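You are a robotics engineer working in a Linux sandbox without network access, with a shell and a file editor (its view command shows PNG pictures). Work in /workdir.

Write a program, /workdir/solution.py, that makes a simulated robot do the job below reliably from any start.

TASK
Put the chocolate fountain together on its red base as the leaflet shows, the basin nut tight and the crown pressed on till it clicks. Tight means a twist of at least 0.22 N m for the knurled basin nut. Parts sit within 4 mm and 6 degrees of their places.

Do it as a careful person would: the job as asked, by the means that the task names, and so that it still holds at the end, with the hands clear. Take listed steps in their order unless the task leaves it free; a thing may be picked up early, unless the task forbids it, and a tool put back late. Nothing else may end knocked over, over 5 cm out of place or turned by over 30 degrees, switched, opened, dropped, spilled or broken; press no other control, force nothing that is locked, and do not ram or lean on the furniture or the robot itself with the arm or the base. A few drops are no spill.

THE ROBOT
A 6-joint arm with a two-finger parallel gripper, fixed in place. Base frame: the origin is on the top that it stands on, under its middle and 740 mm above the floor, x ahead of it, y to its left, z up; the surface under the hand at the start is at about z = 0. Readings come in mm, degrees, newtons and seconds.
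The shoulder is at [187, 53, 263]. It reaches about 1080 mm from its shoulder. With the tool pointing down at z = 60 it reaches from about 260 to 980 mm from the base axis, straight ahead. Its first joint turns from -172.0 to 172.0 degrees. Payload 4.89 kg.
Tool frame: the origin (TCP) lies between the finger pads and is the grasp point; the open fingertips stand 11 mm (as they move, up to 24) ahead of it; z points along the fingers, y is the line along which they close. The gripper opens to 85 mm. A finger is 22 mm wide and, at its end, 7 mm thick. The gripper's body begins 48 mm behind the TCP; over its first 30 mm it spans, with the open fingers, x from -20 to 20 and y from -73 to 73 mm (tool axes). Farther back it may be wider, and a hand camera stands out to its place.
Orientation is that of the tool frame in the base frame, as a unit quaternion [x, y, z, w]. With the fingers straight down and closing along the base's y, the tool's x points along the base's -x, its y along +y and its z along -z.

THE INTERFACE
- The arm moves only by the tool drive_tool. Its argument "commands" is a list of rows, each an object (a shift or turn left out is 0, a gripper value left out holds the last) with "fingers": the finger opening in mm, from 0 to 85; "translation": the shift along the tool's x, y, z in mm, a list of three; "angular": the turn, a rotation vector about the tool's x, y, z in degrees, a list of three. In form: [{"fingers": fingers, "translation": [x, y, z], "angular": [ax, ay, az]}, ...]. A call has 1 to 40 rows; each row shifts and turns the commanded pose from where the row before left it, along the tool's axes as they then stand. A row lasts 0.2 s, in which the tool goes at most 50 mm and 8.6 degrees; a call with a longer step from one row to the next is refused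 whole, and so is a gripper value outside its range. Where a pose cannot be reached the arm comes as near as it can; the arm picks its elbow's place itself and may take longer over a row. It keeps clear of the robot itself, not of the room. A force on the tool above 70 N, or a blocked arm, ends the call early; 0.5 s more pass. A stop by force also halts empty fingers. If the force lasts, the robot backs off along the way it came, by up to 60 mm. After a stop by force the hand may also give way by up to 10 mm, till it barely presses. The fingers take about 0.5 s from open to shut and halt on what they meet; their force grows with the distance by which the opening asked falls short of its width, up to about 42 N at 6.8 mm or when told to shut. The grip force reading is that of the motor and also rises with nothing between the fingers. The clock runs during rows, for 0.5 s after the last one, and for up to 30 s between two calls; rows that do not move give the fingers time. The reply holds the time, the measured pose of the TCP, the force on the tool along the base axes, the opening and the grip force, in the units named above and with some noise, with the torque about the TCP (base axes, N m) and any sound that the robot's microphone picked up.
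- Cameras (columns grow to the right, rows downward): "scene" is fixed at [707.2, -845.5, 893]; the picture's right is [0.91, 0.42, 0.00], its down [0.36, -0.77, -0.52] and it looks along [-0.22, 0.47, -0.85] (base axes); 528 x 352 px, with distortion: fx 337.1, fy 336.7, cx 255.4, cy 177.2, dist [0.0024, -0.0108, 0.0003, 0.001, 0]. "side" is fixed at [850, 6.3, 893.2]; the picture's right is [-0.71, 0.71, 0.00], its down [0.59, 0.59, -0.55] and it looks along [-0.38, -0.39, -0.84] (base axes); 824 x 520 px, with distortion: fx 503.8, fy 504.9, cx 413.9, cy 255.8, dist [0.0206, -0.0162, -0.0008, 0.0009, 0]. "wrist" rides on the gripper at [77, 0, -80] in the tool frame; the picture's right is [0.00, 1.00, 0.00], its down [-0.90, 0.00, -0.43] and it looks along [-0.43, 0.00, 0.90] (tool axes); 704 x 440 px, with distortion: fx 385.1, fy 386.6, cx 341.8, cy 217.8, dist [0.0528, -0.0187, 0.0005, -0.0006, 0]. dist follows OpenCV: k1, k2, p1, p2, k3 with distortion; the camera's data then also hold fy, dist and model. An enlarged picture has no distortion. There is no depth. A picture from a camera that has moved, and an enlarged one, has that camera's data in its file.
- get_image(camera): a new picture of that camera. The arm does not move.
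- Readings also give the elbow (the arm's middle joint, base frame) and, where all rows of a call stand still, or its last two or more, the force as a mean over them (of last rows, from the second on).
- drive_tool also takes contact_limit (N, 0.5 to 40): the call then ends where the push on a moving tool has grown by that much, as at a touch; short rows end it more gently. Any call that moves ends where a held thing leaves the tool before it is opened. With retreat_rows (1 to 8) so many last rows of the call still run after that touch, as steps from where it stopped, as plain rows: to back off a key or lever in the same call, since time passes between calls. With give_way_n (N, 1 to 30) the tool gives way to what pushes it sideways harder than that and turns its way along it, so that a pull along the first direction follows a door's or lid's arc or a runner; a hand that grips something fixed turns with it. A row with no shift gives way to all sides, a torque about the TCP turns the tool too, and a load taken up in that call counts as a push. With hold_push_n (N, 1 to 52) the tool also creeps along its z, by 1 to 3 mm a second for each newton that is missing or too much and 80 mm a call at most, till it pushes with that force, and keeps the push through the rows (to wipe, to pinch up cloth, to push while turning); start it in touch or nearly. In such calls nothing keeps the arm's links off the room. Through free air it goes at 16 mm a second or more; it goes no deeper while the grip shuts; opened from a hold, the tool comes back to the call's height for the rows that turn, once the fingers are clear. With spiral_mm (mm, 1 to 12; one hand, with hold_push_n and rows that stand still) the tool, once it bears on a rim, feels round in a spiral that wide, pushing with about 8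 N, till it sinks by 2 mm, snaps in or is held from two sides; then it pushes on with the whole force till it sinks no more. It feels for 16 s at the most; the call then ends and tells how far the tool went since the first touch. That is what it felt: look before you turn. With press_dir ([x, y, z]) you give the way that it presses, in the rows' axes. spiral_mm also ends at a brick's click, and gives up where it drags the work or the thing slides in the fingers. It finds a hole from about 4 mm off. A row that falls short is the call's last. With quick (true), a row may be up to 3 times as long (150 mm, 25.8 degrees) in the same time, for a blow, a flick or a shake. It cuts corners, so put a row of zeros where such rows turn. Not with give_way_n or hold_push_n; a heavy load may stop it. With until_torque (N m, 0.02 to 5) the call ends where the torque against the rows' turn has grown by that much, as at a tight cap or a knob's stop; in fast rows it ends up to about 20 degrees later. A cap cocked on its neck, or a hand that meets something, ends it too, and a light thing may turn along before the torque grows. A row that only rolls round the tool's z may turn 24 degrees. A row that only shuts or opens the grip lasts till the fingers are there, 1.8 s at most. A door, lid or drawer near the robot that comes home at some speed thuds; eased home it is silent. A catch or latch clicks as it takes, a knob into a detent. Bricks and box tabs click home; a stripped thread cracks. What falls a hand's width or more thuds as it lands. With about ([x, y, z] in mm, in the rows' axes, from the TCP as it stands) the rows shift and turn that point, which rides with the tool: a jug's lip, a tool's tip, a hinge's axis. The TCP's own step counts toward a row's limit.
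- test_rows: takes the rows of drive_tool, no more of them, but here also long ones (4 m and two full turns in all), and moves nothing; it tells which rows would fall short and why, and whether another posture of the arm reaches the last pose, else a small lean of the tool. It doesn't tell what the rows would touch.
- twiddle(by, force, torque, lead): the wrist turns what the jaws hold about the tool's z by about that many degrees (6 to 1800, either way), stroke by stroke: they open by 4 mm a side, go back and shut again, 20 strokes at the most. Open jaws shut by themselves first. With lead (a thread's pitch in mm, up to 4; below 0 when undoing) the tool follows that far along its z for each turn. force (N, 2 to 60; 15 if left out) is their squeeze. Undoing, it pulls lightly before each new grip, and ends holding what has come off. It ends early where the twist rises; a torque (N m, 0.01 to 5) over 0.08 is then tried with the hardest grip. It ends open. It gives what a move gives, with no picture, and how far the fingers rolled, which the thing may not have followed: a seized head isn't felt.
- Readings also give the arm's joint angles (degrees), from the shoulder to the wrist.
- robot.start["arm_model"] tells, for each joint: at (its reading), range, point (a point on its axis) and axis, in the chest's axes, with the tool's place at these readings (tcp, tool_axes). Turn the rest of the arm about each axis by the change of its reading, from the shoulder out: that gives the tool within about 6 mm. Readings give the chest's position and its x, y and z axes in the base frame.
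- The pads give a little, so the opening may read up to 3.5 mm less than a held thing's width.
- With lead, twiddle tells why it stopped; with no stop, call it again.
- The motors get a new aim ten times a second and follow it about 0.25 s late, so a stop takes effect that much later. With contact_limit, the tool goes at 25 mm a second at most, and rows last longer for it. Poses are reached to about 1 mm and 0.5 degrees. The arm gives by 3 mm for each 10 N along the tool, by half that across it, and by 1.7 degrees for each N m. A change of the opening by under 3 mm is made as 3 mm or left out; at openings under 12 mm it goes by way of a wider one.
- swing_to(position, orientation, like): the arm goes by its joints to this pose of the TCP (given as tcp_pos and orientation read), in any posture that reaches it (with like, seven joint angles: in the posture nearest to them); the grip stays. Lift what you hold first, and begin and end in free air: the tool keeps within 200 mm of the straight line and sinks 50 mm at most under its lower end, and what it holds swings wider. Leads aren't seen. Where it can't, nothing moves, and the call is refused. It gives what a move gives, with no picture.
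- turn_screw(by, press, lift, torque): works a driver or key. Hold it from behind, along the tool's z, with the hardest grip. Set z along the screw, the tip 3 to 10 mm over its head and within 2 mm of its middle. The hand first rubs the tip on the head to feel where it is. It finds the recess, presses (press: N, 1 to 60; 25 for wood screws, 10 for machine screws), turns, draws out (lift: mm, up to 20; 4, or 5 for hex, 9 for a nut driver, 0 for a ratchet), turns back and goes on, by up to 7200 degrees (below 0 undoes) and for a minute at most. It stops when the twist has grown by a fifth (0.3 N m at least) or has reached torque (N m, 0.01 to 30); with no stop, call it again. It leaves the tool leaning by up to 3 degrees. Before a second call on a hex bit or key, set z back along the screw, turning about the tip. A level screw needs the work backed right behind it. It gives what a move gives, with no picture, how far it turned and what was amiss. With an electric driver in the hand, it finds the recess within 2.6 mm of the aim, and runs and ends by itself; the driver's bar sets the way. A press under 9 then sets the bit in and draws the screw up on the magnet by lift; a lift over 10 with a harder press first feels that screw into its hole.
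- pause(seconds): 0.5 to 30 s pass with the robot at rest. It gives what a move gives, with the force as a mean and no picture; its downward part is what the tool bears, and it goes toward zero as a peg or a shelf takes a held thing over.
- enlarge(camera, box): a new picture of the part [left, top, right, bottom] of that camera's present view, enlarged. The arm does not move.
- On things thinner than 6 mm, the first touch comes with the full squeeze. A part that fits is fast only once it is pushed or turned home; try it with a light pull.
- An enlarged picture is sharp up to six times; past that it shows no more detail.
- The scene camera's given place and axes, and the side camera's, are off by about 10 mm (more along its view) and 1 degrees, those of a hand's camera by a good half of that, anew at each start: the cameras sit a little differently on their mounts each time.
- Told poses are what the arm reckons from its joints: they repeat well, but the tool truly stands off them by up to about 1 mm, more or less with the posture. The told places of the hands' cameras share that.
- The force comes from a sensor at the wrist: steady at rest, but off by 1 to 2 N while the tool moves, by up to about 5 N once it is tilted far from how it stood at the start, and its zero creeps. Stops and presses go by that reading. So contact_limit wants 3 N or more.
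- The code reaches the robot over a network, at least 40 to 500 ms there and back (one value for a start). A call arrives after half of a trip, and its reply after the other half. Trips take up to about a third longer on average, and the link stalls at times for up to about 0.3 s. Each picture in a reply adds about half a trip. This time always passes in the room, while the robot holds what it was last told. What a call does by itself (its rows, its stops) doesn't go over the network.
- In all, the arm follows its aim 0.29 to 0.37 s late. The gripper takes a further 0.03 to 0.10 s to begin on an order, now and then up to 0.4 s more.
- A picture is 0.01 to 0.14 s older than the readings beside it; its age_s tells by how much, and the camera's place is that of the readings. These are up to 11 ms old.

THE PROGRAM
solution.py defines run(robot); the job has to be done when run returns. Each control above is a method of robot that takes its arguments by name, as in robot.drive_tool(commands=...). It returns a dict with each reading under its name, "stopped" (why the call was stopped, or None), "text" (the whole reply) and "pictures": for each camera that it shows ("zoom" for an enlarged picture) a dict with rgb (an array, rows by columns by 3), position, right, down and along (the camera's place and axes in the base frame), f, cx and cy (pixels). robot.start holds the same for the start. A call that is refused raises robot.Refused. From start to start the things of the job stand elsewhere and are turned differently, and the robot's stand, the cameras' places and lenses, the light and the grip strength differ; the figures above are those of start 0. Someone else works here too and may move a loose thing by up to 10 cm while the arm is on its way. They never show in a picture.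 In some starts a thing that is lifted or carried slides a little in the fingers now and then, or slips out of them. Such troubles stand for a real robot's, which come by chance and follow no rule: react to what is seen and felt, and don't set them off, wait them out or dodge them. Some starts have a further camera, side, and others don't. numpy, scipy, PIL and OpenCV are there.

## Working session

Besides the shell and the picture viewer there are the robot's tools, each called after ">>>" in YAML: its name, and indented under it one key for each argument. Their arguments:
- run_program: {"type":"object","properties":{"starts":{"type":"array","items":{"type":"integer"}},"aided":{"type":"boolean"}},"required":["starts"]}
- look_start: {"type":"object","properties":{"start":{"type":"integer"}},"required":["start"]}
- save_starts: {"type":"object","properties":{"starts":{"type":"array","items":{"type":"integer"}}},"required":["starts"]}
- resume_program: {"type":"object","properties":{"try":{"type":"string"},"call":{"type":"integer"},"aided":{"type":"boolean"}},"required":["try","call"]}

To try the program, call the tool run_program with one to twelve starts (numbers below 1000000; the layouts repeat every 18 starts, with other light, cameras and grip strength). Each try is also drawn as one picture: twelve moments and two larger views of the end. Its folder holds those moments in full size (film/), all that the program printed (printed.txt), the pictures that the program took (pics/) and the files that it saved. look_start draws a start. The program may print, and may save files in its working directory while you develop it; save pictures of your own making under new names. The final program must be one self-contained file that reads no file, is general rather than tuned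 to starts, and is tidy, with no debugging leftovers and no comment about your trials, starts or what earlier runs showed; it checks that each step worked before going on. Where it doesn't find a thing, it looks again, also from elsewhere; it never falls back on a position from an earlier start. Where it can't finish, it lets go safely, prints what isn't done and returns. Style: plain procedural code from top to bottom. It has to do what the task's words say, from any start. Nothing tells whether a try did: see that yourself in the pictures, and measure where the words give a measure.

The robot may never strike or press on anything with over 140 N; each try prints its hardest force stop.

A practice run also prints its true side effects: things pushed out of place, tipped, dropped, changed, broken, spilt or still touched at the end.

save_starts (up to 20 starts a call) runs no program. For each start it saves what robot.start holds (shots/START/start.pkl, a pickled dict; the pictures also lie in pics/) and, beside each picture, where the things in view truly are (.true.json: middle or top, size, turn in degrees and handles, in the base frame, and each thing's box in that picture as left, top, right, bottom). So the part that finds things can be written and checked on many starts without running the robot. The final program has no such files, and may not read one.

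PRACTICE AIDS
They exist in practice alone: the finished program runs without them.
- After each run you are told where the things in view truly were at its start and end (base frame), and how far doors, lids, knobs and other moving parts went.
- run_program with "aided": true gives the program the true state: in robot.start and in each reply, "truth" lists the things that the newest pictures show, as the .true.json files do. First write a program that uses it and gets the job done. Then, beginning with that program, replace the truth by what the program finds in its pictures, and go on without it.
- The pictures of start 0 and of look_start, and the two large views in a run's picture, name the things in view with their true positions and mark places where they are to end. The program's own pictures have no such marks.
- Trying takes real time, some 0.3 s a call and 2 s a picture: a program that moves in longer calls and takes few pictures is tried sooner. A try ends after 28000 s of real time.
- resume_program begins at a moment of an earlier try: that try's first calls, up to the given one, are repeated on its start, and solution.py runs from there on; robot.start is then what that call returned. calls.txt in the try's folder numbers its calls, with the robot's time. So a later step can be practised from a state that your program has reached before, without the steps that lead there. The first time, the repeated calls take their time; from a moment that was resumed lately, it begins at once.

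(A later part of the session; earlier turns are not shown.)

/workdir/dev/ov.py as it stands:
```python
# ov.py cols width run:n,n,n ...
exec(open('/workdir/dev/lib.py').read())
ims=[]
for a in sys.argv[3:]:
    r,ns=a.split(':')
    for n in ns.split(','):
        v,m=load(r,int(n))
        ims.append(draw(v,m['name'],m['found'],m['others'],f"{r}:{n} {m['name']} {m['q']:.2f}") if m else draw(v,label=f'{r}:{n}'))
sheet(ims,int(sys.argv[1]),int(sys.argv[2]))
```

>>> run_program:
  starts: [49,50,51,52,53,54,55,56,57,58,59,60]
  aided: true

```text
start 49: the program ran to its end; ended at 653 s after 281 calls; force stops 0; side effects: none; picture: runs/025_start49/film.png
truly, at the start (base frame, mm): fountain base middle [619.0, 8.0, 48.0], turned -87.0 degrees; fountain basin middle [477.0, -220.0, 22.0], turned 46.0 degrees; fountain auger middle [381.0, -120.0, 59.0], turned 46.0 degrees; fountain tower middle [326.0, -186.0, 72.0], turned 46.0 degrees; large fountain tier middle [782.0, 297.0, 19.0], turned 67.0 degrees; medium fountain tier middle [779.0, 105.0, 19.0], turned -130.0 degrees; small fountain tier middle [924.0, 193.0, 19.0], turned -57.0 degrees; knurled basin nut middle [443.0, -69.0, 13.0], turned 46.0 degrees; fountain crown middle [691.0, 189.0, 15.0], turned 49.0 degrees; chocolate fountain leaflet middle [456.0, 282.0, 133.0], turned 46.0 degrees; tier draining tray middle [796.0, 197.0, 6.0], turned 49.0 degrees
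truly, at the end (base frame, mm): fountain base middle [617.0, 9.0, 48.0], turned -87.0 degrees; fountain basin middle [616.0, 9.0, 78.0], turned 64.0 degrees; fountain auger middle [617.0, 10.0, 137.0], turned 93.0 degrees; fountain tower middle [617.0, 10.0, 132.0], turned 139.0 degrees; large fountain tier middle [617.0, 10.0, 110.0], turned 24.0 degrees; medium fountain tier middle [617.0, 10.0, 142.0], turned -154.0 degrees; small fountain tier middle [617.0, 10.0, 172.0], turned -99.0 degrees; knurled basin nut middle [617.0, 9.0, 72.0], turned 81.0 degrees; fountain crown middle [617.0, 10.0, 202.0], turned 8.0 degrees; basin draining tray middle [448.0, -192.0, 7.0], turned 46.0 degrees
The fountain is assembled.

start 50: the program ran to its end; ended at 823 s after 350 calls; force stops 0; side effects: none; picture: runs/025_start50/film.png
truly, at the start (base frame, mm): fountain base middle [687.0, 30.0, 48.0], turned 68.0 degrees; fountain basin middle [529.0, -236.0, 22.0], turned 42.0 degrees; fountain auger middle [441.0, -129.0, 59.0], turned 42.0 degrees; fountain tower middle [382.0, -190.0, 72.0], turned 42.0 degrees; large fountain tier middle [915.0, 292.0, 19.0], turned 42.0 degrees; medium fountain tier middle [911.0, 93.0, 19.0], turned 134.0 degrees; small fountain tier middle [988.0, 162.0, 19.0], turned -48.0 degrees; knurled basin nut middle [506.0, -82.0, 13.0], turned 42.0 degrees; fountain crown middle [847.0, 197.0, 15.0], turned -3.0 degrees; chocolate fountain leaflet middle [500.0, 252.0, 133.0], turned 51.0 degrees; bread crumbs canister middle [283.0, 636.0, 285.0], turned 154.0 degrees
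truly, at the end (base frame, mm): fountain base middle [685.0, 31.0, 48.0], turned 17.0 degrees; fountain basin middle [685.0, 31.0, 78.0], turned 6.0 degrees; fountain auger middle [685.0, 31.0, 137.0], turned 103.0 degrees; fountain tower middle [685.0, 32.0, 132.0], turned 105.0 degrees; large fountain tier middle [685.0, 32.0, 110.0], turned -1.0 degrees; medium fountain tier middle [685.0, 32.0, 142.0], turned 106.0 degrees; small fountain tier middle [685.0, 32.0, 172.0], turned -96.0 degrees; knurled basin nut middle [685.0, 31.0, 72.0], turned 18.0 degrees; fountain crown middle [685.0, 32.0, 202.0], turned -54.0 degrees; chocolate fountain leaflet middle [500.0, 252.0, 133.0], turned 51.0 degrees; basin draining tray middle [503.0, -206.0, 7.0], turned 42.0 degrees
The fountain is assembled.

start 51: the program ran to its end; ended at 579 s after 278 calls; force stops 0; side effects: none; picture: runs/025_start51/film.png
truly, at the start (base frame, mm): fountain base middle [676.0, -3.0, 48.0], turned 47.0 degrees; fountain basin middle [518.0, -191.0, 22.0], turned 44.0 degrees; fountain auger middle [426.0, -89.0, 59.0], turned 44.0 degrees; fountain tower middle [369.0, -152.0, 72.0], turned 44.0 degrees; large fountain tier middle [877.0, 300.0, 19.0], turned 54.0 degrees; medium fountain tier middle [911.0, 127.0, 19.0], turned 54.0 degrees; small fountain tier middle [978.0, 207.0, 19.0], turned -131.0 degrees; knurled basin nut middle [489.0, -39.0, 13.0], turned 44.0 degrees; fountain crown middle [759.0, 220.0, 15.0], turned -82.0 degrees; basin draining tray middle [491.0, -163.0, 7.0], turned 44.0 degrees; chocolate fountain leaflet middle [520.0, 287.0, 133.0], turned 35.0 degrees
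truly, at the end (base frame, mm): fountain base middle [673.0, -1.0, 48.0], turned 47.0 degrees; fountain basin middle [672.0, -1.0, 78.0], turned 73.0 degrees; fountain auger middle [673.0, -1.0, 137.0], turned 47.0 degrees; fountain tower middle [673.0, -1.0, 132.0], turned 136.0 degrees; large fountain tier middle [674.0, -2.0, 110.0], turned 56.0 degrees; medium fountain tier middle [673.0, -2.0, 142.0], turned 86.0 degrees; small fountain tier middle [673.0, -1.0, 172.0], turned -114.0 degrees; knurled basin nut middle [673.0, -1.0, 72.0], turned 49.0 degrees; fountain crown middle [673.0, -1.0, 202.0], turned -80.0 degrees; chocolate fountain leaflet middle [520.0, 287.0, 133.0], turned 35.0 degrees; basin draining tray middle [491.0, -163.0, 7.0], turned 44.0 degrees
The fountain is assembled.

start 52: the program ran to its end; ended at 726 s after 284 calls; force stops 0; side effects: none; picture: runs/025_start52/film.png
truly, at the start (base frame, mm): fountain base middle [452.0, -408.0, 48.0], turned -151.0 degrees; fountain basin middle [525.0, -666.0, 22.0], turned 88.0 degrees; fountain auger middle [388.0, -656.0, 59.0], turned 88.0 degrees; fountain tower middle [390.0, -741.0, 72.0], turned 88.0 degrees; large fountain tier middle [398.0, -55.0, 19.0], turned 95.0 degrees; medium fountain tier middle [556.0, -179.0, 19.0], turned 177.0 degrees; small fountain tier middle [541.0, -28.0, 19.0], turned 95.0 degrees; knurled basin nut middle [399.0, -576.0, 13.0], turned 88.0 degrees; fountain crown middle [372.0, -175.0, 15.0], turned -96.0 degrees; tier draining tray middle [463.0, -105.0, 6.0], turned 95.0 degrees
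truly, at the end (base frame, mm): fountain base middle [451.0, -405.0, 48.0], turned -151.0 degrees; fountain basin middle [450.0, -406.0, 78.0], turned 56.0 degrees; fountain auger middle [451.0, -405.0, 137.0], turned 119.0 degrees; fountain tower middle [450.0, -405.0, 132.0], turned 71.0 degrees; large fountain tier middle [450.0, -405.0, 110.0], turned 79.0 degrees; medium fountain tier middle [450.0, -405.0, 142.0], turned 161.0 degrees; small fountain tier middle [450.0, -405.0, 172.0], turned 62.0 degrees; knurled basin nut middle [451.0, -405.0, 72.0], turned 79.0 degrees; fountain crown middle [450.0, -405.0, 202.0], turned -142.0 degrees; chocolate fountain leaflet middle [176.0, -489.0, 133.0], turned 96.0 degrees; tier draining tray middle [463.0, -105.0, 6.0], turned 95.0 degrees
The fountain is assembled.

start 53: the program ran to its end; ended at 589 s after 280 calls; force stops 0; side effects: none; picture: runs/025_start53/film.png
truly, at the start (base frame, mm): fountain base middle [374.0, -471.0, 48.0], turned 80.0 degrees; fountain basin middle [428.0, -740.0, 22.0], turned 95.0 degrees; fountain auger middle [290.0, -748.0, 59.0], turned 95.0 degrees; fountain tower middle [304.0, -832.0, 72.0], turned 95.0 degrees; large fountain tier middle [310.0, -140.0, 19.0], turned 90.0 degrees; medium fountain tier middle [457.0, -274.0, 19.0], turned -103.0 degrees; small fountain tier middle [465.0, -112.0, 19.0], turned -49.0 degrees; knurled basin nut middle [290.0, -667.0, 13.0], turned 95.0 degrees; fountain crown middle [291.0, -305.0, 15.0], turned -133.0 degrees; chocolate fountain leaflet middle [56.0, -500.0, 133.0], turned 87.0 degrees; tier draining tray middle [370.0, -195.0, 6.0], turned 90.0 degrees
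truly, at the end (base frame, mm): fountain base middle [373.0, -467.0, 48.0], turned 77.0 degrees; fountain basin middle [374.0, -467.0, 78.0], turned 76.0 degrees; fountain auger middle [373.0, -467.0, 137.0], turned 77.0 degrees; fountain tower middle [373.0, -468.0, 132.0], turned 66.0 degrees; large fountain tier middle [373.0, -467.0, 109.0], turned 92.0 degrees; medium fountain tier middle [374.0, -468.0, 142.0], turned -117.0 degrees; small fountain tier middle [374.0, -468.0, 172.0], turned -75.0 degrees; knurled basin nut middle [373.0, -467.0, 72.0], turned 107.0 degrees; fountain crown middle [373.0, -468.0, 202.0], turned -86.0 degrees; chocolate fountain leaflet middle [56.0, -500.0, 133.0], turned 87.0 degrees; basin draining tray middle [388.0, -743.0, 7.0], turned 95.0 degrees
The fountain is assembled.

start 54: the program ran to its end; ended at 628 s after 283 calls; force stops 0; side effects: none; picture: runs/025_start54/film.png
truly, at the start (base frame, mm): fountain base middle [423.0, -399.0, 48.0], turned 68.0 degrees; fountain basin middle [518.0, -663.0, 22.0], turned 86.0 degrees; fountain auger middle [381.0, -648.0, 59.0], turned 86.0 degrees; fountain tower middle [381.0, -733.0, 72.0], turned 86.0 degrees; large fountain tier middle [398.0, -67.0, 19.0], turned 91.0 degrees; medium fountain tier middle [530.0, -184.0, 19.0], turned 91.0 degrees; small fountain tier middle [516.0, -27.0, 19.0], turned -79.0 degrees; knurled basin nut middle [394.0, -569.0, 13.0], turned 86.0 degrees; fountain crown middle [413.0, -205.0, 15.0], turned -68.0 degrees; chocolate fountain leaflet middle [156.0, -430.0, 133.0], turned 79.0 degrees; basin draining tray middle [478.0, -660.0, 7.0], turned 86.0 degrees
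truly, at the end (base frame, mm): fountain base middle [422.0, -396.0, 48.0], turned 68.0 degrees; fountain basin middle [422.0, -397.0, 78.0], turned 71.0 degrees; fountain auger middle [422.0, -396.0, 137.0], turned 67.0 degrees; fountain tower middle [422.0, -397.0, 132.0], turned 64.0 degrees; large fountain tier middle [422.0, -397.0, 110.0], turned 83.0 degrees; medium fountain tier middle [422.0, -397.0, 142.0], turned 83.0 degrees; small fountain tier middle [421.0, -397.0, 172.0], turned -102.0 degrees; knurled basin nut middle [422.0, -396.0, 72.0], turned 89.0 degrees; fountain crown middle [422.0, -397.0, 202.0], turned -46.0 degrees; chocolate fountain leaflet middle [156.0, -430.0, 133.0], turned 79.0 degrees; basin draining tray middle [478.0, -660.0, 7.0], turned 86.0 degrees
The fountain is assembled.

start 55: the program ran to its end; ended at 641 s after 313 calls; force stops 0; side effects: none; picture: runs/025_start55/film.png
truly, at the start (base frame, mm): fountain base middle [495.0, -376.0, 48.0], turned 18.0 degrees; fountain basin middle [540.0, -662.0, 22.0], turned 92.0 degrees; fountain auger middle [402.0, -661.0, 59.0], turned 92.0 degrees; fountain tower middle [411.0, -745.0, 72.0], turned 92.0 degrees; large fountain tier middle [400.0, -19.0, 19.0], turned 161.0 degrees; medium fountain tier middle [537.0, -130.0, 19.0], turned 87.0 degrees; small fountain tier middle [559.0, 4.0, 19.0], turned 87.0 degrees; knurled basin nut middle [408.0, -580.0, 13.0], turned 92.0 degrees; fountain crown middle [414.0, -164.0, 15.0], turned 177.0 degrees; chocolate fountain leaflet middle [175.0, -379.0, 133.0], turned 83.0 degrees
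truly, at the end (base frame, mm): fountain base middle [494.0, -373.0, 48.0], turned 17.0 degrees; fountain basin middle [494.0, -374.0, 78.0], turned 93.0 degrees; fountain auger middle [494.0, -373.0, 137.0], turned 107.0 degrees; fountain tower middle [494.0, -373.0, 132.0], turned 77.0 degrees; large fountain tier middle [494.0, -373.0, 110.0], turned 146.0 degrees; medium fountain tier middle [494.0, -373.0, 142.0], turned 74.0 degrees; small fountain tier middle [494.0, -373.0, 172.0], turned 59.0 degrees; knurled basin nut middle [494.0, -373.0, 72.0], turned 112.0 degrees; fountain crown middle [494.0, -373.0, 202.0], turned -150.0 degrees; chocolate fountain leaflet middle [175.0, -379.0, 133.0], turned 83.0 degrees; basin draining tray middle [500.0, -663.0, 7.0], turned 92.0 degrees
The fountain is assembled.

start 56: the program ran to its end; ended at 643 s after 295 calls; force stops 0; side effects: none; picture: runs/025_start56/film.png
truly, at the start (base frame, mm): fountain base middle [468.0, -451.0, 48.0], turned -14.0 degrees; fountain basin middle [525.0, -698.0, 22.0], turned 99.0 degrees; fountain auger middle [388.0, -715.0, 59.0], turned 99.0 degrees; fountain tower middle [407.0, -798.0, 72.0], turned 99.0 degrees; large fountain tier middle [445.0, -105.0, 19.0], turned 89.0 degrees; medium fountain tier middle [573.0, -227.0, 19.0], turned 89.0 degrees; small fountain tier middle [590.0, -92.0, 19.0], turned 89.0 degrees; knurled basin nut middle [383.0, -635.0, 13.0], turned 99.0 degrees; fountain crown middle [404.0, -247.0, 15.0], turned -168.0 degrees; tier draining tray middle [504.0, -161.0, 6.0], turned 89.0 degrees
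truly, at the end (base frame, mm): fountain base middle [468.0, -448.0, 48.0], turned -17.0 degrees; fountain basin middle [468.0, -447.0, 78.0], turned 80.0 degrees; fountain auger middle [468.0, -447.0, 137.0], turned 72.0 degrees; fountain tower middle [468.0, -448.0, 132.0], turned 82.0 degrees; large fountain tier middle [468.0, -448.0, 110.0], turned 71.0 degrees; medium fountain tier middle [468.0, -448.0, 142.0], turned 71.0 degrees; small fountain tier middle [468.0, -448.0, 172.0], turned 70.0 degrees; knurled basin nut middle [468.0, -448.0, 72.0], turned 83.0 degrees; fountain crown middle [468.0, -448.0, 202.0], turned -140.0 degrees; chocolate fountain leaflet middle [179.0, -414.0, 133.0], turned 99.0 degrees; basin draining tray middle [485.0, -704.0, 7.0], turned 99.0 degrees
The fountain is assembled.

start 57: the program ran to its end; ended at 578 s after 289 calls; force stops 0; side effects: none; picture: runs/025_start57/film.png
truly, at the start (base frame, mm): fountain base middle [395.0, -401.0, 48.0], turned 86.0 degrees; fountain basin middle [467.0, -696.0, 22.0], turned 94.0 degrees; fountain auger middle [329.0, -701.0, 59.0], turned 94.0 degrees; fountain tower middle [341.0, -785.0, 72.0], turned 94.0 degrees; large fountain tier middle [353.0, -50.0, 19.0], turned 97.0 degrees; medium fountain tier middle [497.0, -153.0, 19.0], turned 97.0 degrees; small fountain tier middle [475.0, -44.0, 19.0], turned 107.0 degrees; knurled basin nut middle [331.0, -621.0, 13.0], turned 94.0 degrees; fountain crown middle [403.0, -205.0, 15.0], turned 133.0 degrees; chocolate fountain leaflet middle [114.0, -448.0, 133.0], turned 98.0 degrees; rice vinegar bottle middle [-300.0, -600.0, 320.0], turned 169.0 degrees
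truly, at the end (base frame, mm): fountain base middle [394.0, -398.0, 48.0], turned 86.0 degrees; fountain basin middle [394.0, -399.0, 78.0], turned 79.0 degrees; fountain auger middle [394.0, -398.0, 137.0], turned 83.0 degrees; fountain tower middle [395.0, -399.0, 132.0], turned 72.0 degrees; large fountain tier middle [395.0, -399.0, 109.0], turned 76.0 degrees; medium fountain tier middle [394.0, -398.0, 142.0], turned 76.0 degrees; small fountain tier middle [395.0, -398.0, 172.0], turned 83.0 degrees; knurled basin nut middle [394.0, -398.0, 72.0], turned 116.0 degrees; fountain crown middle [395.0, -399.0, 202.0], turned 157.0 degrees; chocolate fountain leaflet middle [114.0, -448.0, 133.0], turned 98.0 degrees
The fountain is assembled.

start 58: the program ran to its end; ended at 592 s after 291 calls; force stops 0; side effects: none; picture: runs/025_start58/film.png
truly, at the start (base frame, mm): fountain base middle [496.0, -412.0, 48.0], turned 124.0 degrees; fountain basin middle [514.0, -717.0, 22.0], turned 90.0 degrees; fountain auger middle [376.0, -712.0, 59.0], turned 90.0 degrees; fountain tower middle [383.0, -797.0, 72.0], turned 90.0 degrees; large fountain tier middle [402.0, -79.0, 19.0], turned 90.0 degrees; medium fountain tier middle [531.0, -200.0, 19.0], turned 90.0 degrees; small fountain tier middle [547.0, -65.0, 19.0], turned 90.0 degrees; knurled basin nut middle [384.0, -632.0, 13.0], turned 90.0 degrees; fountain crown middle [348.0, -209.0, 15.0], turned -155.0 degrees; tier draining tray middle [462.0, -135.0, 6.0], turned 90.0 degrees
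truly, at the end (base frame, mm): fountain base middle [494.0, -410.0, 48.0], turned 124.0 degrees; fountain basin middle [495.0, -410.0, 78.0], turned 75.0 degrees; fountain auger middle [494.0, -410.0, 137.0], turned 122.0 degrees; fountain tower middle [494.0, -411.0, 132.0], turned 78.0 degrees; large fountain tier middle [494.0, -411.0, 109.0], turned 78.0 degrees; medium fountain tier middle [494.0, -411.0, 142.0], turned 77.0 degrees; small fountain tier middle [494.0, -411.0, 172.0], turned 77.0 degrees; knurled basin nut middle [494.0, -410.0, 72.0], turned 121.0 degrees; fountain crown middle [494.0, -411.0, 202.0], turned -107.0 degrees; chocolate fountain leaflet middle [169.0, -473.0, 133.0], turned 89.0 degrees
The fountain is assembled.

start 59: the program ran to its end; ended at 607 s after 293 calls; force stops 0; side effects: none; picture: runs/025_start59/film.png
truly, at the start (base frame, mm): fountain base middle [395.0, -439.0, 48.0], turned 160.0 degrees; fountain basin middle [467.0, -743.0, 22.0], turned 80.0 degrees; fountain auger middle [332.0, -713.0, 59.0], turned 80.0 degrees; fountain tower middle [323.0, -798.0, 72.0], turned 80.0 degrees; large fountain tier middle [360.0, -94.0, 19.0], turned 85.0 degrees; medium fountain tier middle [480.0, -224.0, 19.0], turned 85.0 degrees; small fountain tier middle [506.0, -91.0, 19.0], turned 85.0 degrees; knurled basin nut middle [354.0, -636.0, 13.0], turned 80.0 degrees; fountain crown middle [353.0, -202.0, 15.0], turned -100.0 degrees; tier draining tray middle [415.0, -154.0, 6.0], turned 85.0 degrees; chocolate fountain leaflet middle [110.0, -508.0, 133.0], turned 92.0 degrees
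truly, at the end (base frame, mm): fountain base middle [394.0, -436.0, 48.0], turned 160.0 degrees; fountain basin middle [394.0, -436.0, 78.0], turned 55.0 degrees; fountain auger middle [395.0, -436.0, 137.0], turned 70.0 degrees; fountain tower middle [395.0, -436.0, 132.0], turned 53.0 degrees; large fountain tier middle [395.0, -436.0, 110.0], turned 75.0 degrees; medium fountain tier middle [395.0, -436.0, 142.0], turned 81.0 degrees; small fountain tier middle [395.0, -436.0, 172.0], turned 63.0 degrees; knurled basin nut middle [394.0, -436.0, 72.0], turned 109.0 degrees; fountain crown middle [395.0, -436.0, 202.0], turned -76.0 degrees; chocolate fountain leaflet middle [110.0, -508.0, 133.0], turned 92.0 degrees; basin draining tray middle [428.0, -736.0, 7.0], turned 80.0 degrees
The fountain is assembled.

start 60: the program ran to its end; ended at 620 s after 275 calls; force stops 0; side effects: none; picture: runs/025_start60/film.png
truly, at the start (base frame, mm): fountain base middle [463.0, -416.0, 48.0], turned 80.0 degrees; fountain basin middle [511.0, -689.0, 22.0], turned 98.0 degrees; fountain auger middle [374.0, -702.0, 59.0], turned 98.0 degrees; fountain tower middle [391.0, -786.0, 72.0], turned 98.0 degrees; large fountain tier middle [434.0, -62.0, 19.0], turned 93.0 degrees; medium fountain tier middle [570.0, -174.0, 19.0], turned 93.0 degrees; small fountain tier middle [578.0, -39.0, 19.0], turned 93.0 degrees; knurled basin nut middle [371.0, -622.0, 13.0], turned 98.0 degrees; fountain crown middle [398.0, -223.0, 15.0], turned 146.0 degrees; chocolate fountain leaflet middle [157.0, -376.0, 133.0], turned 94.0 degrees; basin draining tray middle [471.0, -694.0, 7.0], turned 98.0 degrees
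truly, at the end (base frame, mm): fountain base middle [462.0, -414.0, 48.0], turned 80.0 degrees; fountain basin middle [462.0, -414.0, 78.0], turned 94.0 degrees; fountain auger middle [462.0, -414.0, 137.0], turned 80.0 degrees; fountain tower middle [461.0, -413.0, 132.0], turned 73.0 degrees; large fountain tier middle [461.0, -413.0, 110.0], turned 83.0 degrees; medium fountain tier middle [461.0, -413.0, 142.0], turned 83.0 degrees; small fountain tier middle [461.0, -413.0, 172.0], turned 68.0 degrees; knurled basin nut middle [462.0, -414.0, 72.0], turned 86.0 degrees; fountain crown middle [461.0, -413.0, 202.0], turned 165.0 degrees; chocolate fountain leaflet middle [157.0, -376.0, 133.0], turned 94.0 degrees; basin draining tray middle [471.0, -694.0, 7.0], turned 98.0 degrees
The fountain is assembled.
```

```bash
cd /workdir; python3 dev/summ.py 25 | cut -c1-165 | head -80; grep -n -A60 ' screw_nut$' runs/025_start50/log.txt | cut -c1-230 | head -70
```

```text
===== 025_start49 ['The fountain is assembled.']
take 73.8 v23 basin q 0.95 [ 474.5 -219.9 37.7] ax [0.3 0.8] yaw -1 d [-3.4 0.8 -1.1] | true [474.0, -220.0] z [36.0, 74.0] tilt 1 yaw 48.0
   minq {'basin': 0.92, 'base': 0.91, 'nut': 0.82, 'auger': 0.78, 'tower': 0.83, 'large': 0.97, 'mediu': 0.95, 'small': 0.94, 'crown': 0.98}
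===== 025_start50 ['The fountain is assembled.']
screw_n 381.6 = takes_twist False
take 651.2 >> stopped in row 5: the held thing left the toolne {} [910.8, 98.3, 78.9] F [0.8, 0.1, -0.3] gap 0.0
- 654.6 = take False
   minq {'basin': 0.76, 'base': 0.9, 'nut': 0.69, 'auger': 0.7, 'tower': 0.82, 'large': 0.99, 'mediu': 0.95, 'small': 0.97, 'crown': 0.99}
===== 025_start51 ['The fountain is assembled.']
   minq {'basin': 0.87, 'base': 0.82, 'nut': 0.85, 'auger': 0.86, 'tower': 0.89, 'large': 0.98, 'mediu': 0.96, 'small': 0.98, 'crown': 0.96}
===== 025_start52 ['The fountain is assembled.']
screw_n 181.7 v44 nut q 0.89 [ 452. -408.4 76.1] ax [0.1 0. ] yaw -0 d [ 0.8 0.5 -4. ] | true [452.0, -408.0] z [76.0, 93.0] tilt 0 yaw 89.0
find_on 370.3 v49 nut q 0.67 [ 450.7 -406.5 63.8] ax [ 0.1 -0. ] yaw -0 d [-0.3 -0.3 -0.5] | true [451.0, -405.0] z [64.0, 81.0] tilt 0 yaw 79.0
   minq {'basin': 0.92, 'base': 0.91, 'nut': 0.85, 'auger': 0.83, 'tower': 0.83, 'large': 0.95, 'mediu': 0.91, 'small': 0.96, 'crown': 0.98}
===== 025_start53 ['The fountain is assembled.']
find_on 319.6 v46 nut q 0.65 [ 373.4 -466. 63.8] ax [-0.1 -0.1] yaw 30 d [ 0.5 0.5 -0.5] | true [373.0, -467.0] z [64.0, 81.0] tilt 0 yaw 107.0
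   minq {'basin': 0.86, 'base': 0.83, 'nut': 0.75, 'auger': 0.83, 'tower': 0.8, 'large': 0.89, 'mediu': 0.84, 'small': 0.9, 'crown': 0.92}
===== 025_start54 ['The fountain is assembled.']
find_on 329.6 v47 nut q 0.69 [ 422.2 -396.2 64.2] ax [-0.2 0. ] yaw 15 d [ 0. -0.2 -0.1] | true [422.0, -396.0] z [64.0, 81.0] tilt 0 yaw 89.0
   minq {'basin': 0.81, 'base': 0.97, 'nut': 0.8, 'auger': 0.82, 'tower': 0.85, 'large': 0.94, 'mediu': 0.91, 'small': 0.96, 'crown': 0.95}
===== 025_start55 ['The fountain is assembled.']
search 41.5 v22 auger q 0.63 [ 403.6 -576.6 30.7] ax [-0.2 -0.2] yaw 22 d [0.1 0.5 8.2] | true [402.0, -661.0] z [4.0, 114.0] tilt 0 yaw 92.0
find_on 337.5 v58 nut q 0.60 [ 495.4 -372.4 62. ] ax [-0. -1.1] yaw 30 d [ 1.4 0.5 -2.3] | true [494.0, -373.0] z [64.0, 81.0] tilt 0 yaw 112.0
take 452.5 v84 large tier q 0.23 [392.7 -24.5 7.5] ax [-2.2 -1.5] yaw -0 d [-6.8 -6.3 2.6] | true [419.0, -42.0] z [4.0, 34.0] tilt 0 yaw 161.0
- 454.6 = take False
search 457.2 MOVED large tier 30
search 457.2 v88 small tier q 0.67 [ 529.9 -128.7 0.4] ax [-0.2 -0.5] yaw -0 d [-4.5 0.7 -1.5] | true [559.0, 4.0] z [4.0, 34.0] tilt 0 yaw 87.0
   minq {'basin': 0.88, 'base': 0.87, 'nut': 0.87, 'auger': 0.86, 'tower': 0.87, 'large': 0.23, 'mediu': 0.9, 'small': 0.95, 'crown': 0.97}
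===== 025_start56 ['The fountain is assembled.']
find_on 323.6 v46 nut q 0.62 [ 468.2 -447.9 63.2] ax [ 0.7 -1.2] yaw -0 d [ 0.4 0.2 -1.1] | true [468.0, -448.0] z [64.0, 81.0] tilt 0 yaw 83.0
take 544.2 v95 small tier q 0.00 [590.3 -92.7 4.8] ax [0.2 0. ] yaw 0 d [0. 0. 0.] | true [504.0, -124.0] z [4.0, 34.0] tilt 0 yaw 89.0
- 546.5 = take False
search 549.5 MOVED small tier 91
   minq {'basin': 0.86, 'base': 0.9, 'nut': 0.82, 'auger': 0.76, 'tower': 0.76, 'large': 0.91, 'mediu': 0.88, 'small': 0.0, 'crown': 0.95}
===== 025_start57 ['The fountain is assembled.']
find_on 309.3 v48 nut q 0.68 [ 394.1 -398.2 63.2] ax [ 1.1 -0.2] yaw 30 d [ 0.5 0.3 -1.1] | true [394.0, -398.0] z [64.0, 81.0] tilt 0 yaw 116.0
take 496.7 v94 small tier q 0.18 [464.6 -56.1 2.9] ax [-0.3 1.7] yaw 0 d [ -9.1 -12.4 -1.8] | true [458.0, -69.0] z [4.0, 35.0] tilt 0 yaw 108.0
- 498.6 = take False
search 501.1 MOVED small tier 56
line_up 521.0 v100 small tier q 0.93 [ 397.4 -397.4 218.4] ax [1.1 0.6] yaw -20 d [ 1.1 1.7 -6.5] | true [399.0, -398.0] z [216.0, 249.0] tilt 1 yaw 84.0
   minq {'basin': 0.77, 'base': 0.94, 'nut': 0.77, 'auger': 0.75, 'tower': 0.78, 'large': 0.96, 'mediu': 0.92, 'small': 0.18, 'crown': 0.96}
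===== 025_start58 ['The fountain is assembled.']
take 60.6 v25 basin q 0.20 [ 513.8 -715. 4.3] ax [-0.1 -0.4] yaw -0 d [0. 1.3 0.2] | true [503.0, -766.0] z [4.0, 39.0] tilt 0 yaw 91.0
- 62.6 = take False
search 65.8 MOVED basin 50
find_on 327.3 v54 nut q 0.65 [ 495. -409.7 62.6] ax [ 0.4 -1.1] yaw 30 d [ 1.4 0.5 -1.7] | true [494.0, -410.0] z [64.0, 81.0] tilt 0 yaw 121.0
line_up 397.8 v71 tower q 0.35 [ 525. -407.2 214.4] ax [-3. -0.6] yaw -12 d [ 1.6 1.3 -3.6] | true [524.0, -409.0] z [206.0, 341.0] tilt 0 yaw 78.0
line_up 397.8 v72 tower q 0.96 [ 523.1 -408.6 206.3] ax [-0.2 0.2] yaw -12 d [ -0.2 -0. -11.7] | true [524.0, -409.0] z [206.0, 341.0] tilt 0 yaw 78.0
   minq {'basin': 0.2, 'base': 0.92, 'nut': 0.85, 'auger': 0.84, 'tower': 0.35, 'large': 0.92, 'mediu': 0.93, 'small': 0.91, 'crown': 0.95}
===== 025_start59 ['The fountain is assembled.']
take 60.3 v25 basin q 0.22 [ 472.9 -741.8 0. ] ax [ 1.6 -1.1] yaw 0 d [ 6.7 0.9 -3.8] | true [464.0, -713.0] z [4.0, 39.0] tilt 0 yaw 81.0
- 62.3 = take False
search 65.5 MOVED basin 30
line_up 91.5 v34 basin q 0.91 [ 367.5 -452.9 116.7] ax [ 0.3 -1.6] yaw -30 d [-3. 1.5 -2.7] | true [368.0, -453.0] z [113.0, 155.0] tilt 2 yaw 54.0
find_on 335.7 v54 nut q 0.65 [ 394.4 -435.9 63.2] ax [ 0.6 -1.1] yaw 30 d [ 0.2 0.3 -1.1] | true [394.0, -436.0] z [64.0, 81.0] tilt 0 yaw 109.0
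   minq {'basin': 0.22, 'base': 0.88, 'nut': 0.73, 'auger': 0.8, 'tower': 0.85, 'large': 0.93, 'mediu': 0.91, 'small': 0.93, 'crown': 0.97}
===== 025_start60 ['The fountain is assembled.']
take 74.7 v25 basin q 0.90 [ 508.2 -685.2 37. ] ax [-1. -0.1] yaw 0 d [-2.6 3.6 -1.6] | true [508.0, -685.0] z [35.0, 73.0] tilt 1 yaw 95.0
find_on 330.2 v46 nut q 0.63 [ 462.9 -414.4 63.6] ax [ 0.8 -1.1] yaw -0 d [ 0.3 0.2 -0.8] | true [462.0, -414.0] z [64.0, 81.0] tilt 0 yaw 86.0
   minq {'basin': 0.86, 'base': 0.88, 'nut': 0.81, 'auger': 0.82, 'tower': 0.8, 'large': 0.95, 'mediu': 0.94, 'small': 0.94, 'crown': 0.95}
76: 160.4  screw_nut
77- 164.2   travel True [688.  30. 157.] room 45 j [-10.  28.  99. 127.  90. -42.] gap 58.8
78- 164.2   v39 nut q 0.88 [687.6  29.2  75.8] ax [-0. -0.] yaw 45 d [ 0.1  0.2 -0.4] | true [687.0, 30.0] z [76.0, 93.0] tilt 0 yaw 87.0
79- 211.8   >>  {'fingers rolled': 720.0, 'strokes': 5} [686.6, 29.5, 98.5] F [0.0, -0.2, 0.2] gap 61.6
80- 211.8   v40 nut q 0.88 [687.2  28.9  72.3] ax [-0.  -0.1] yaw 45 d [-0.4 -0.3  0.4] | true [687.0, 30.0] z [72.0, 89.0] tilt 0 yaw 87.0
81- 263.2   >>  {'fingers rolled': 720.0, 'strokes': 5} [685.9, 29.4, 94.7] F [0.3, 0.6, 0.5] gap 61.6
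82- 263.2   v41 nut q 0.87 [686.7  29.   68.1] ax [-0.  -0.1] yaw 45 d [-0.5  0.2 -0.2] | true [686.0, 30.0] z [68.0, 85.0] tilt 0 yaw 87.0
83- 315.1   >>  {'fingers rolled': 720.0, 'strokes': 5} [685.4, 29.8, 90.5] F [0.0, -0.1, 0.6] gap 61.6
84- 315.1   v42 nut q 0.70 [685.7  29.2  63.7] ax [-0.  -1.2] yaw 45 d [-1.   0.2 -0.6] | true [685.0, 31.0] z [64.0, 81.0] tilt 0 yaw 87.0
85- 335.2   >> the twist at the wrist rose to the torque asked for {'fingers rolled': 0.0, 'strokes': 2} [685.2, 29.8, 90.8] F [0.4, 0.2, 0.3] gap 61.6
86- 335.2   v43 nut q 0.69 [686.   30.2  63.6] ax [ 1.1 -0.3] yaw 45 d [ 0.3  1.  -0.7] | true [685.0, 31.0] z [64.0, 81.0] tilt 0 yaw 80.0
87- 337.4   takes_twist
88- 381.6   = takes_twist False
89- 394.4   >> the twist at the wrist rose to the torque asked for {'fingers rolled': 0.0, 'strokes': 2} [686.4, 30.1, 88.6] F [0.4, 0.3, 0.4] gap 60.8
90- 394.4   v44 nut q 0.71 [685.6  30.4  63.8] ax [ 0.8 -0.6] yaw 45 d [-0.4  0.2 -0.5] | true [685.0, 32.0] z [64.0, 81.0] tilt 0 yaw 26.0
91- 398.0   takes_twist
92- 413.8   = takes_twist True
93- 415.9  = screw_nut True
94- 415.9  find_on_fountain nut
95- 418.1   travel True [623.   7. 217.] room 100 j [-16.  12. 116. 138.  83. -36.] gap 58.8
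96- 418.1   v45 nut q 0.90 [685.7  29.7  63.5] ax [0. 0.] yaw 45 d [ 0.1 -0.7 -0.8] | true [685.0, 31.0] z [64.0, 81.0] tilt 0 yaw 18.0
97- 418.1  = find_on_fountain True
98- 418.1 = fit_part True
99- 418.1 fit_part auger
100- 418.1  search ['auger']
101- 422.5   travel True [ 397. -155.  313.] room 140 j [-40. -14. 121. 104.  99. -69.] gap 58.8
102- 422.5   v47 tower q 0.93 [ 381.4 -190.8    4.3] ax [0. 0.] yaw -0 d [-0.1  0.1  0.8] | true [382.0, -190.0] z [4.0, 139.0] tilt 0 yaw 42.0
103- 422.5   v48 auger q 0.92 [ 440.9 -129.9    3.5] ax [0.1 0. ] yaw 42 d [ 0.4  0.6 -2. ] | true [441.0, -129.0] z [4.0, 114.0] tilt 0 yaw 42.0
104- 422.5  = search True
105- 422.5  take auger
106- 434.4   travel True [ 441. -130.  157.] room 25 j [-38.   2. 135. 137.  90. -95.] gap 37.6
107- 434.4   v49 auger q 0.89 [ 441.1 -130.4    3.7] ax [-0.   0.1] yaw 41 d [ 0.2 -0.6  0.2] | true [441.0, -129.0] z [4.0, 114.0] tilt 0 yaw 42.0
108- 440.7   v50 auger q 0.86 [ 441.2 -130.1    3.7] ax [0.  0.1] yaw 40 d [ 0.2  0.3 -0. ] | true [441.0, -129.0] z [4.0, 114.0] tilt 0 yaw 42.0
109- 447.7   v51 auger q 0.83 [ 441.1 -130.9   37.9] ax [0.1 0.1] yaw 42 d [-0.4 -0.  -0. ] | true [441.0, -130.0] z [38.0, 148.0] tilt 0 yaw 42.0
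110- 447.7  = take True
111- 447.7  line_up auger 0
112- 454.4   travel True [678.  59. 220.] room 31 j [  -7.   23.   97.  120.   90. -112.] gap 20.4
113- 455.7   v52 auger q 0.82 [678.6  59.1 121.1] ax [-0.2  0.1] yaw 90 d [ 0.4 -1.   0.2] | true [678.0, 61.0] z [121.0, 231.0] tilt 0 yaw 90.0
114- 455.7   v53 nut q 0.90 [685.5  29.6  63.9] ax [ 0. -0.] yaw 0 d [-0.1 -0.8 -0.4] | true [685.0, 31.0] z [64.0, 81.0] tilt 0 yaw 18.0
115- 455.7   follow_peg
116- 455.7   = follow_peg True
117- 462.3   v55 auger q 0.70 [685.3  30.  100.5] ax [-0.1 -0. ] yaw 111 d [ 0.4 -0.5  0.3] | true [685.0, 31.0] z [101.0, 211.0] tilt 0 yaw 107.0
118- 466.6   v56 auger q 0.74 [684.7  28.9 100.3] ax [0.4 0.2] yaw 108 d [ 0.8 -1.  -0. ] | true [685.0, 30.0] z [100.0, 210.0] tilt 1 yaw 103.0
119- 470.9   v57 auger q 0.71 [685.8  29.2 100.2] ax [-0.2 -0.1] yaw 103 d [ 1.  -0.9  0.1] | true [685.0, 31.0] z [100.0, 210.0] tilt 0 yaw 103.0
120- 475.2   v58 auger q 0.71 [686.2  30.2  99.8] ax [-0.2 -0.1] yaw 107 d [ 0.8 -0.7 -0.1] | true [686.0, 31.0] z [100.0, 210.0] tilt 0 yaw 107.0
121- 475.2  = line_up False
122- 478.0  v59 auger q 0.76 [686.   30.2 100. ] ax [-0.1  0. ] yaw 116 d [ 0.6 -0.8  0.2] | true [686.0, 31.0] z [100.0, 210.0] tilt 0 yaw 107.0
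123- 478.0  line_up auger 0
124- 481.8   travel True [674.  56. 219.] room 30 j [  -7.   22.   97.  120.   90. -120.] gap 20.4
125- 483.1   v60 auger q 0.79 [673.3  56.5 120.9] ax [0.1 0. ] yaw 98 d [ 0.7 -0.7  0.3] | true [673.0, 58.0] z [121.0, 231.0] tilt 0 yaw 98.0
126- 483.1   v61 nut q 0.88 [685.5  29.8  64.3] ax [ 0. -0.] yaw 0 d [ 0.   0.1 -0. ] | true [685.0, 31.0] z [64.0, 81.0] tilt 0 yaw 18.0
127- 483.1   follow_peg
128- 483.1   = follow_peg True
129- 489.6   v63 auger q 0.73 [685.8  30.3 100.3] ax [-0.2 -0.1] yaw 115 d [ 0.4 -0.4 -0.1] | true [685.0, 31.0] z [100.0, 211.0] tilt 0 yaw 107.0
130- 493.8   v64 auger q 0.74 [685.5  30.   99.9] ax [0.2 0. ] yaw 103 d [ 0.8 -0.7 -0.3] | true [685.0, 31.0] z [100.0, 210.0] tilt 0 yaw 99.0
131- 498.1   v65 auger q 0.75 [685.3  30.   99.8] ax [0.2 0. ] yaw 107 d [ 0.6 -0.7 -0. ] | true [685.0, 31.0] z [100.0, 210.0] tilt 0 yaw 103.0
132- 498.1  = line_up True
133- 498.1  slide_on auger
134- 502.4   >> stopped in row 10: the force on the tool changed by as much as was asked; the commanded pose now lies on the r {} [685.9, 29.9, 181.1] F [0.3, -0.4, 1.4] gap 20.4
135- 502.4  = slide_on True
136- 506.4  find_on_fountain auger
```

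```bash
cd /workdir; grep -B6 -A4 'v88 ' runs/025_start55/log.txt | cut -c1-170; python3 dev/ov.py 3 520 25.55:58,88 25.56:46 25.50:55,59,63; (python3 dev/reg.py auger 24 | tail -1 & python3 dev/reg.py auger 25 | grep -v 'q 0.[0-5]' | tail -20; wait)
```

```text
 454.6  = take False
 454.6  search ['large tier']
 457.2   travel True [375. -62. 313.] room 202 j [-28. -24. 129. 105. 100. -88.] gap 68.4
 457.2   v86 large tier q 1.00 [418.3 -41.8   4.7] ax [ 0.1 -0. ] yaw 0 d [-0.4  0.1  0.7] | true [419.0, -42.0] z [4.0, 34.0] tilt 0 yaw 161.0
 457.2   MOVED large tier 30
 457.2   v87 small tier q 0.34 [422.2 -47.   -0.1] ax [-0.1  0.3] yaw 0 d [ 0.6 -4.5 -4.9] | true [559.0, 4.0] z [4.0, 34.0] tilt 0 yaw 87.0
 457.2   v88 small tier q 0.67 [ 529.9 -128.7    0.4] ax [-0.2 -0.5] yaw -0 d [-4.5  0.7 -1.5] | true [559.0, 4.0] z [4.0, 34.0] tilt 0 yaw 87.0
 457.2   UNSEEN small tier 0
 457.2   v89 crown q 1.00 [ 412.8 -162.8    4.1] ax [ 0.1 -0. ] yaw 0 d [-0.3  0.4  0.9] | true [414.0, -164.0] z [4.0, 25.0] tilt 0 yaw 177.0
 457.2  = search True
 457.2  take large tier
auger 146 q pct [0.27 0.82 0.87] was [0.25 0.79 0.85] err [  0.95 469.44] yaw [-92.26   0.35   4.57] t 0.85
25.49 53 auger q 0.79 was 0.78 err [1.1 0.9 0.3] yaw 8 tilt 0.2 0
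25.49 55 auger q 0.92 was 0.92 err [ 0.2  0.5 -0.1] yaw 7 tilt 0.2 0
25.50 55 auger q 0.72 was 0.7 err [ 0.2 -1.1 -0.6] yaw 4 tilt 0.1 0
25.50 56 auger q 0.72 was 0.74 err [ 0.1 -0.9  0.2] yaw 5 tilt 0.4 1
25.50 59 auger q 0.74 was 0.76 err [-0.1 -0.7 -0.1] yaw 8 tilt 0.1 0
25.50 63 auger q 0.73 was 0.73 err [ 0.6 -0.8 -0.2] yaw 8 tilt 0.2 0
25.50 64 auger q 0.74 was 0.74 err [ 0.7 -1.  -0.1] yaw 4 tilt 0.2 0
25.50 65 auger q 0.75 was 0.75 err [ 0.5 -1.  -0.2] yaw 4 tilt 0.2 0
25.55 22 auger q 0.63 was 0.63 err [ 1.5 84.2 26.7] yaw -70 tilt 0.3 0
25.57 35 auger q 0.88 was 0.87 err [-1.3  0.6  0.7] yaw 18 tilt 0.1 0
25.57 59 auger q 0.73 was 0.75 err [-2.3 -1.4  1.4] yaw 3 tilt 0.3 1
25.58 42 auger q 0.86 was 0.85 err [-0.2  0.1  1.4] yaw 19 tilt 0.1 0
auger 152 q pct [0.25 0.82 0.87] was [0.22 0.82 0.87] err [  1.07 510.43] yaw [-69.1    0.14  31.51] t 0.84
```

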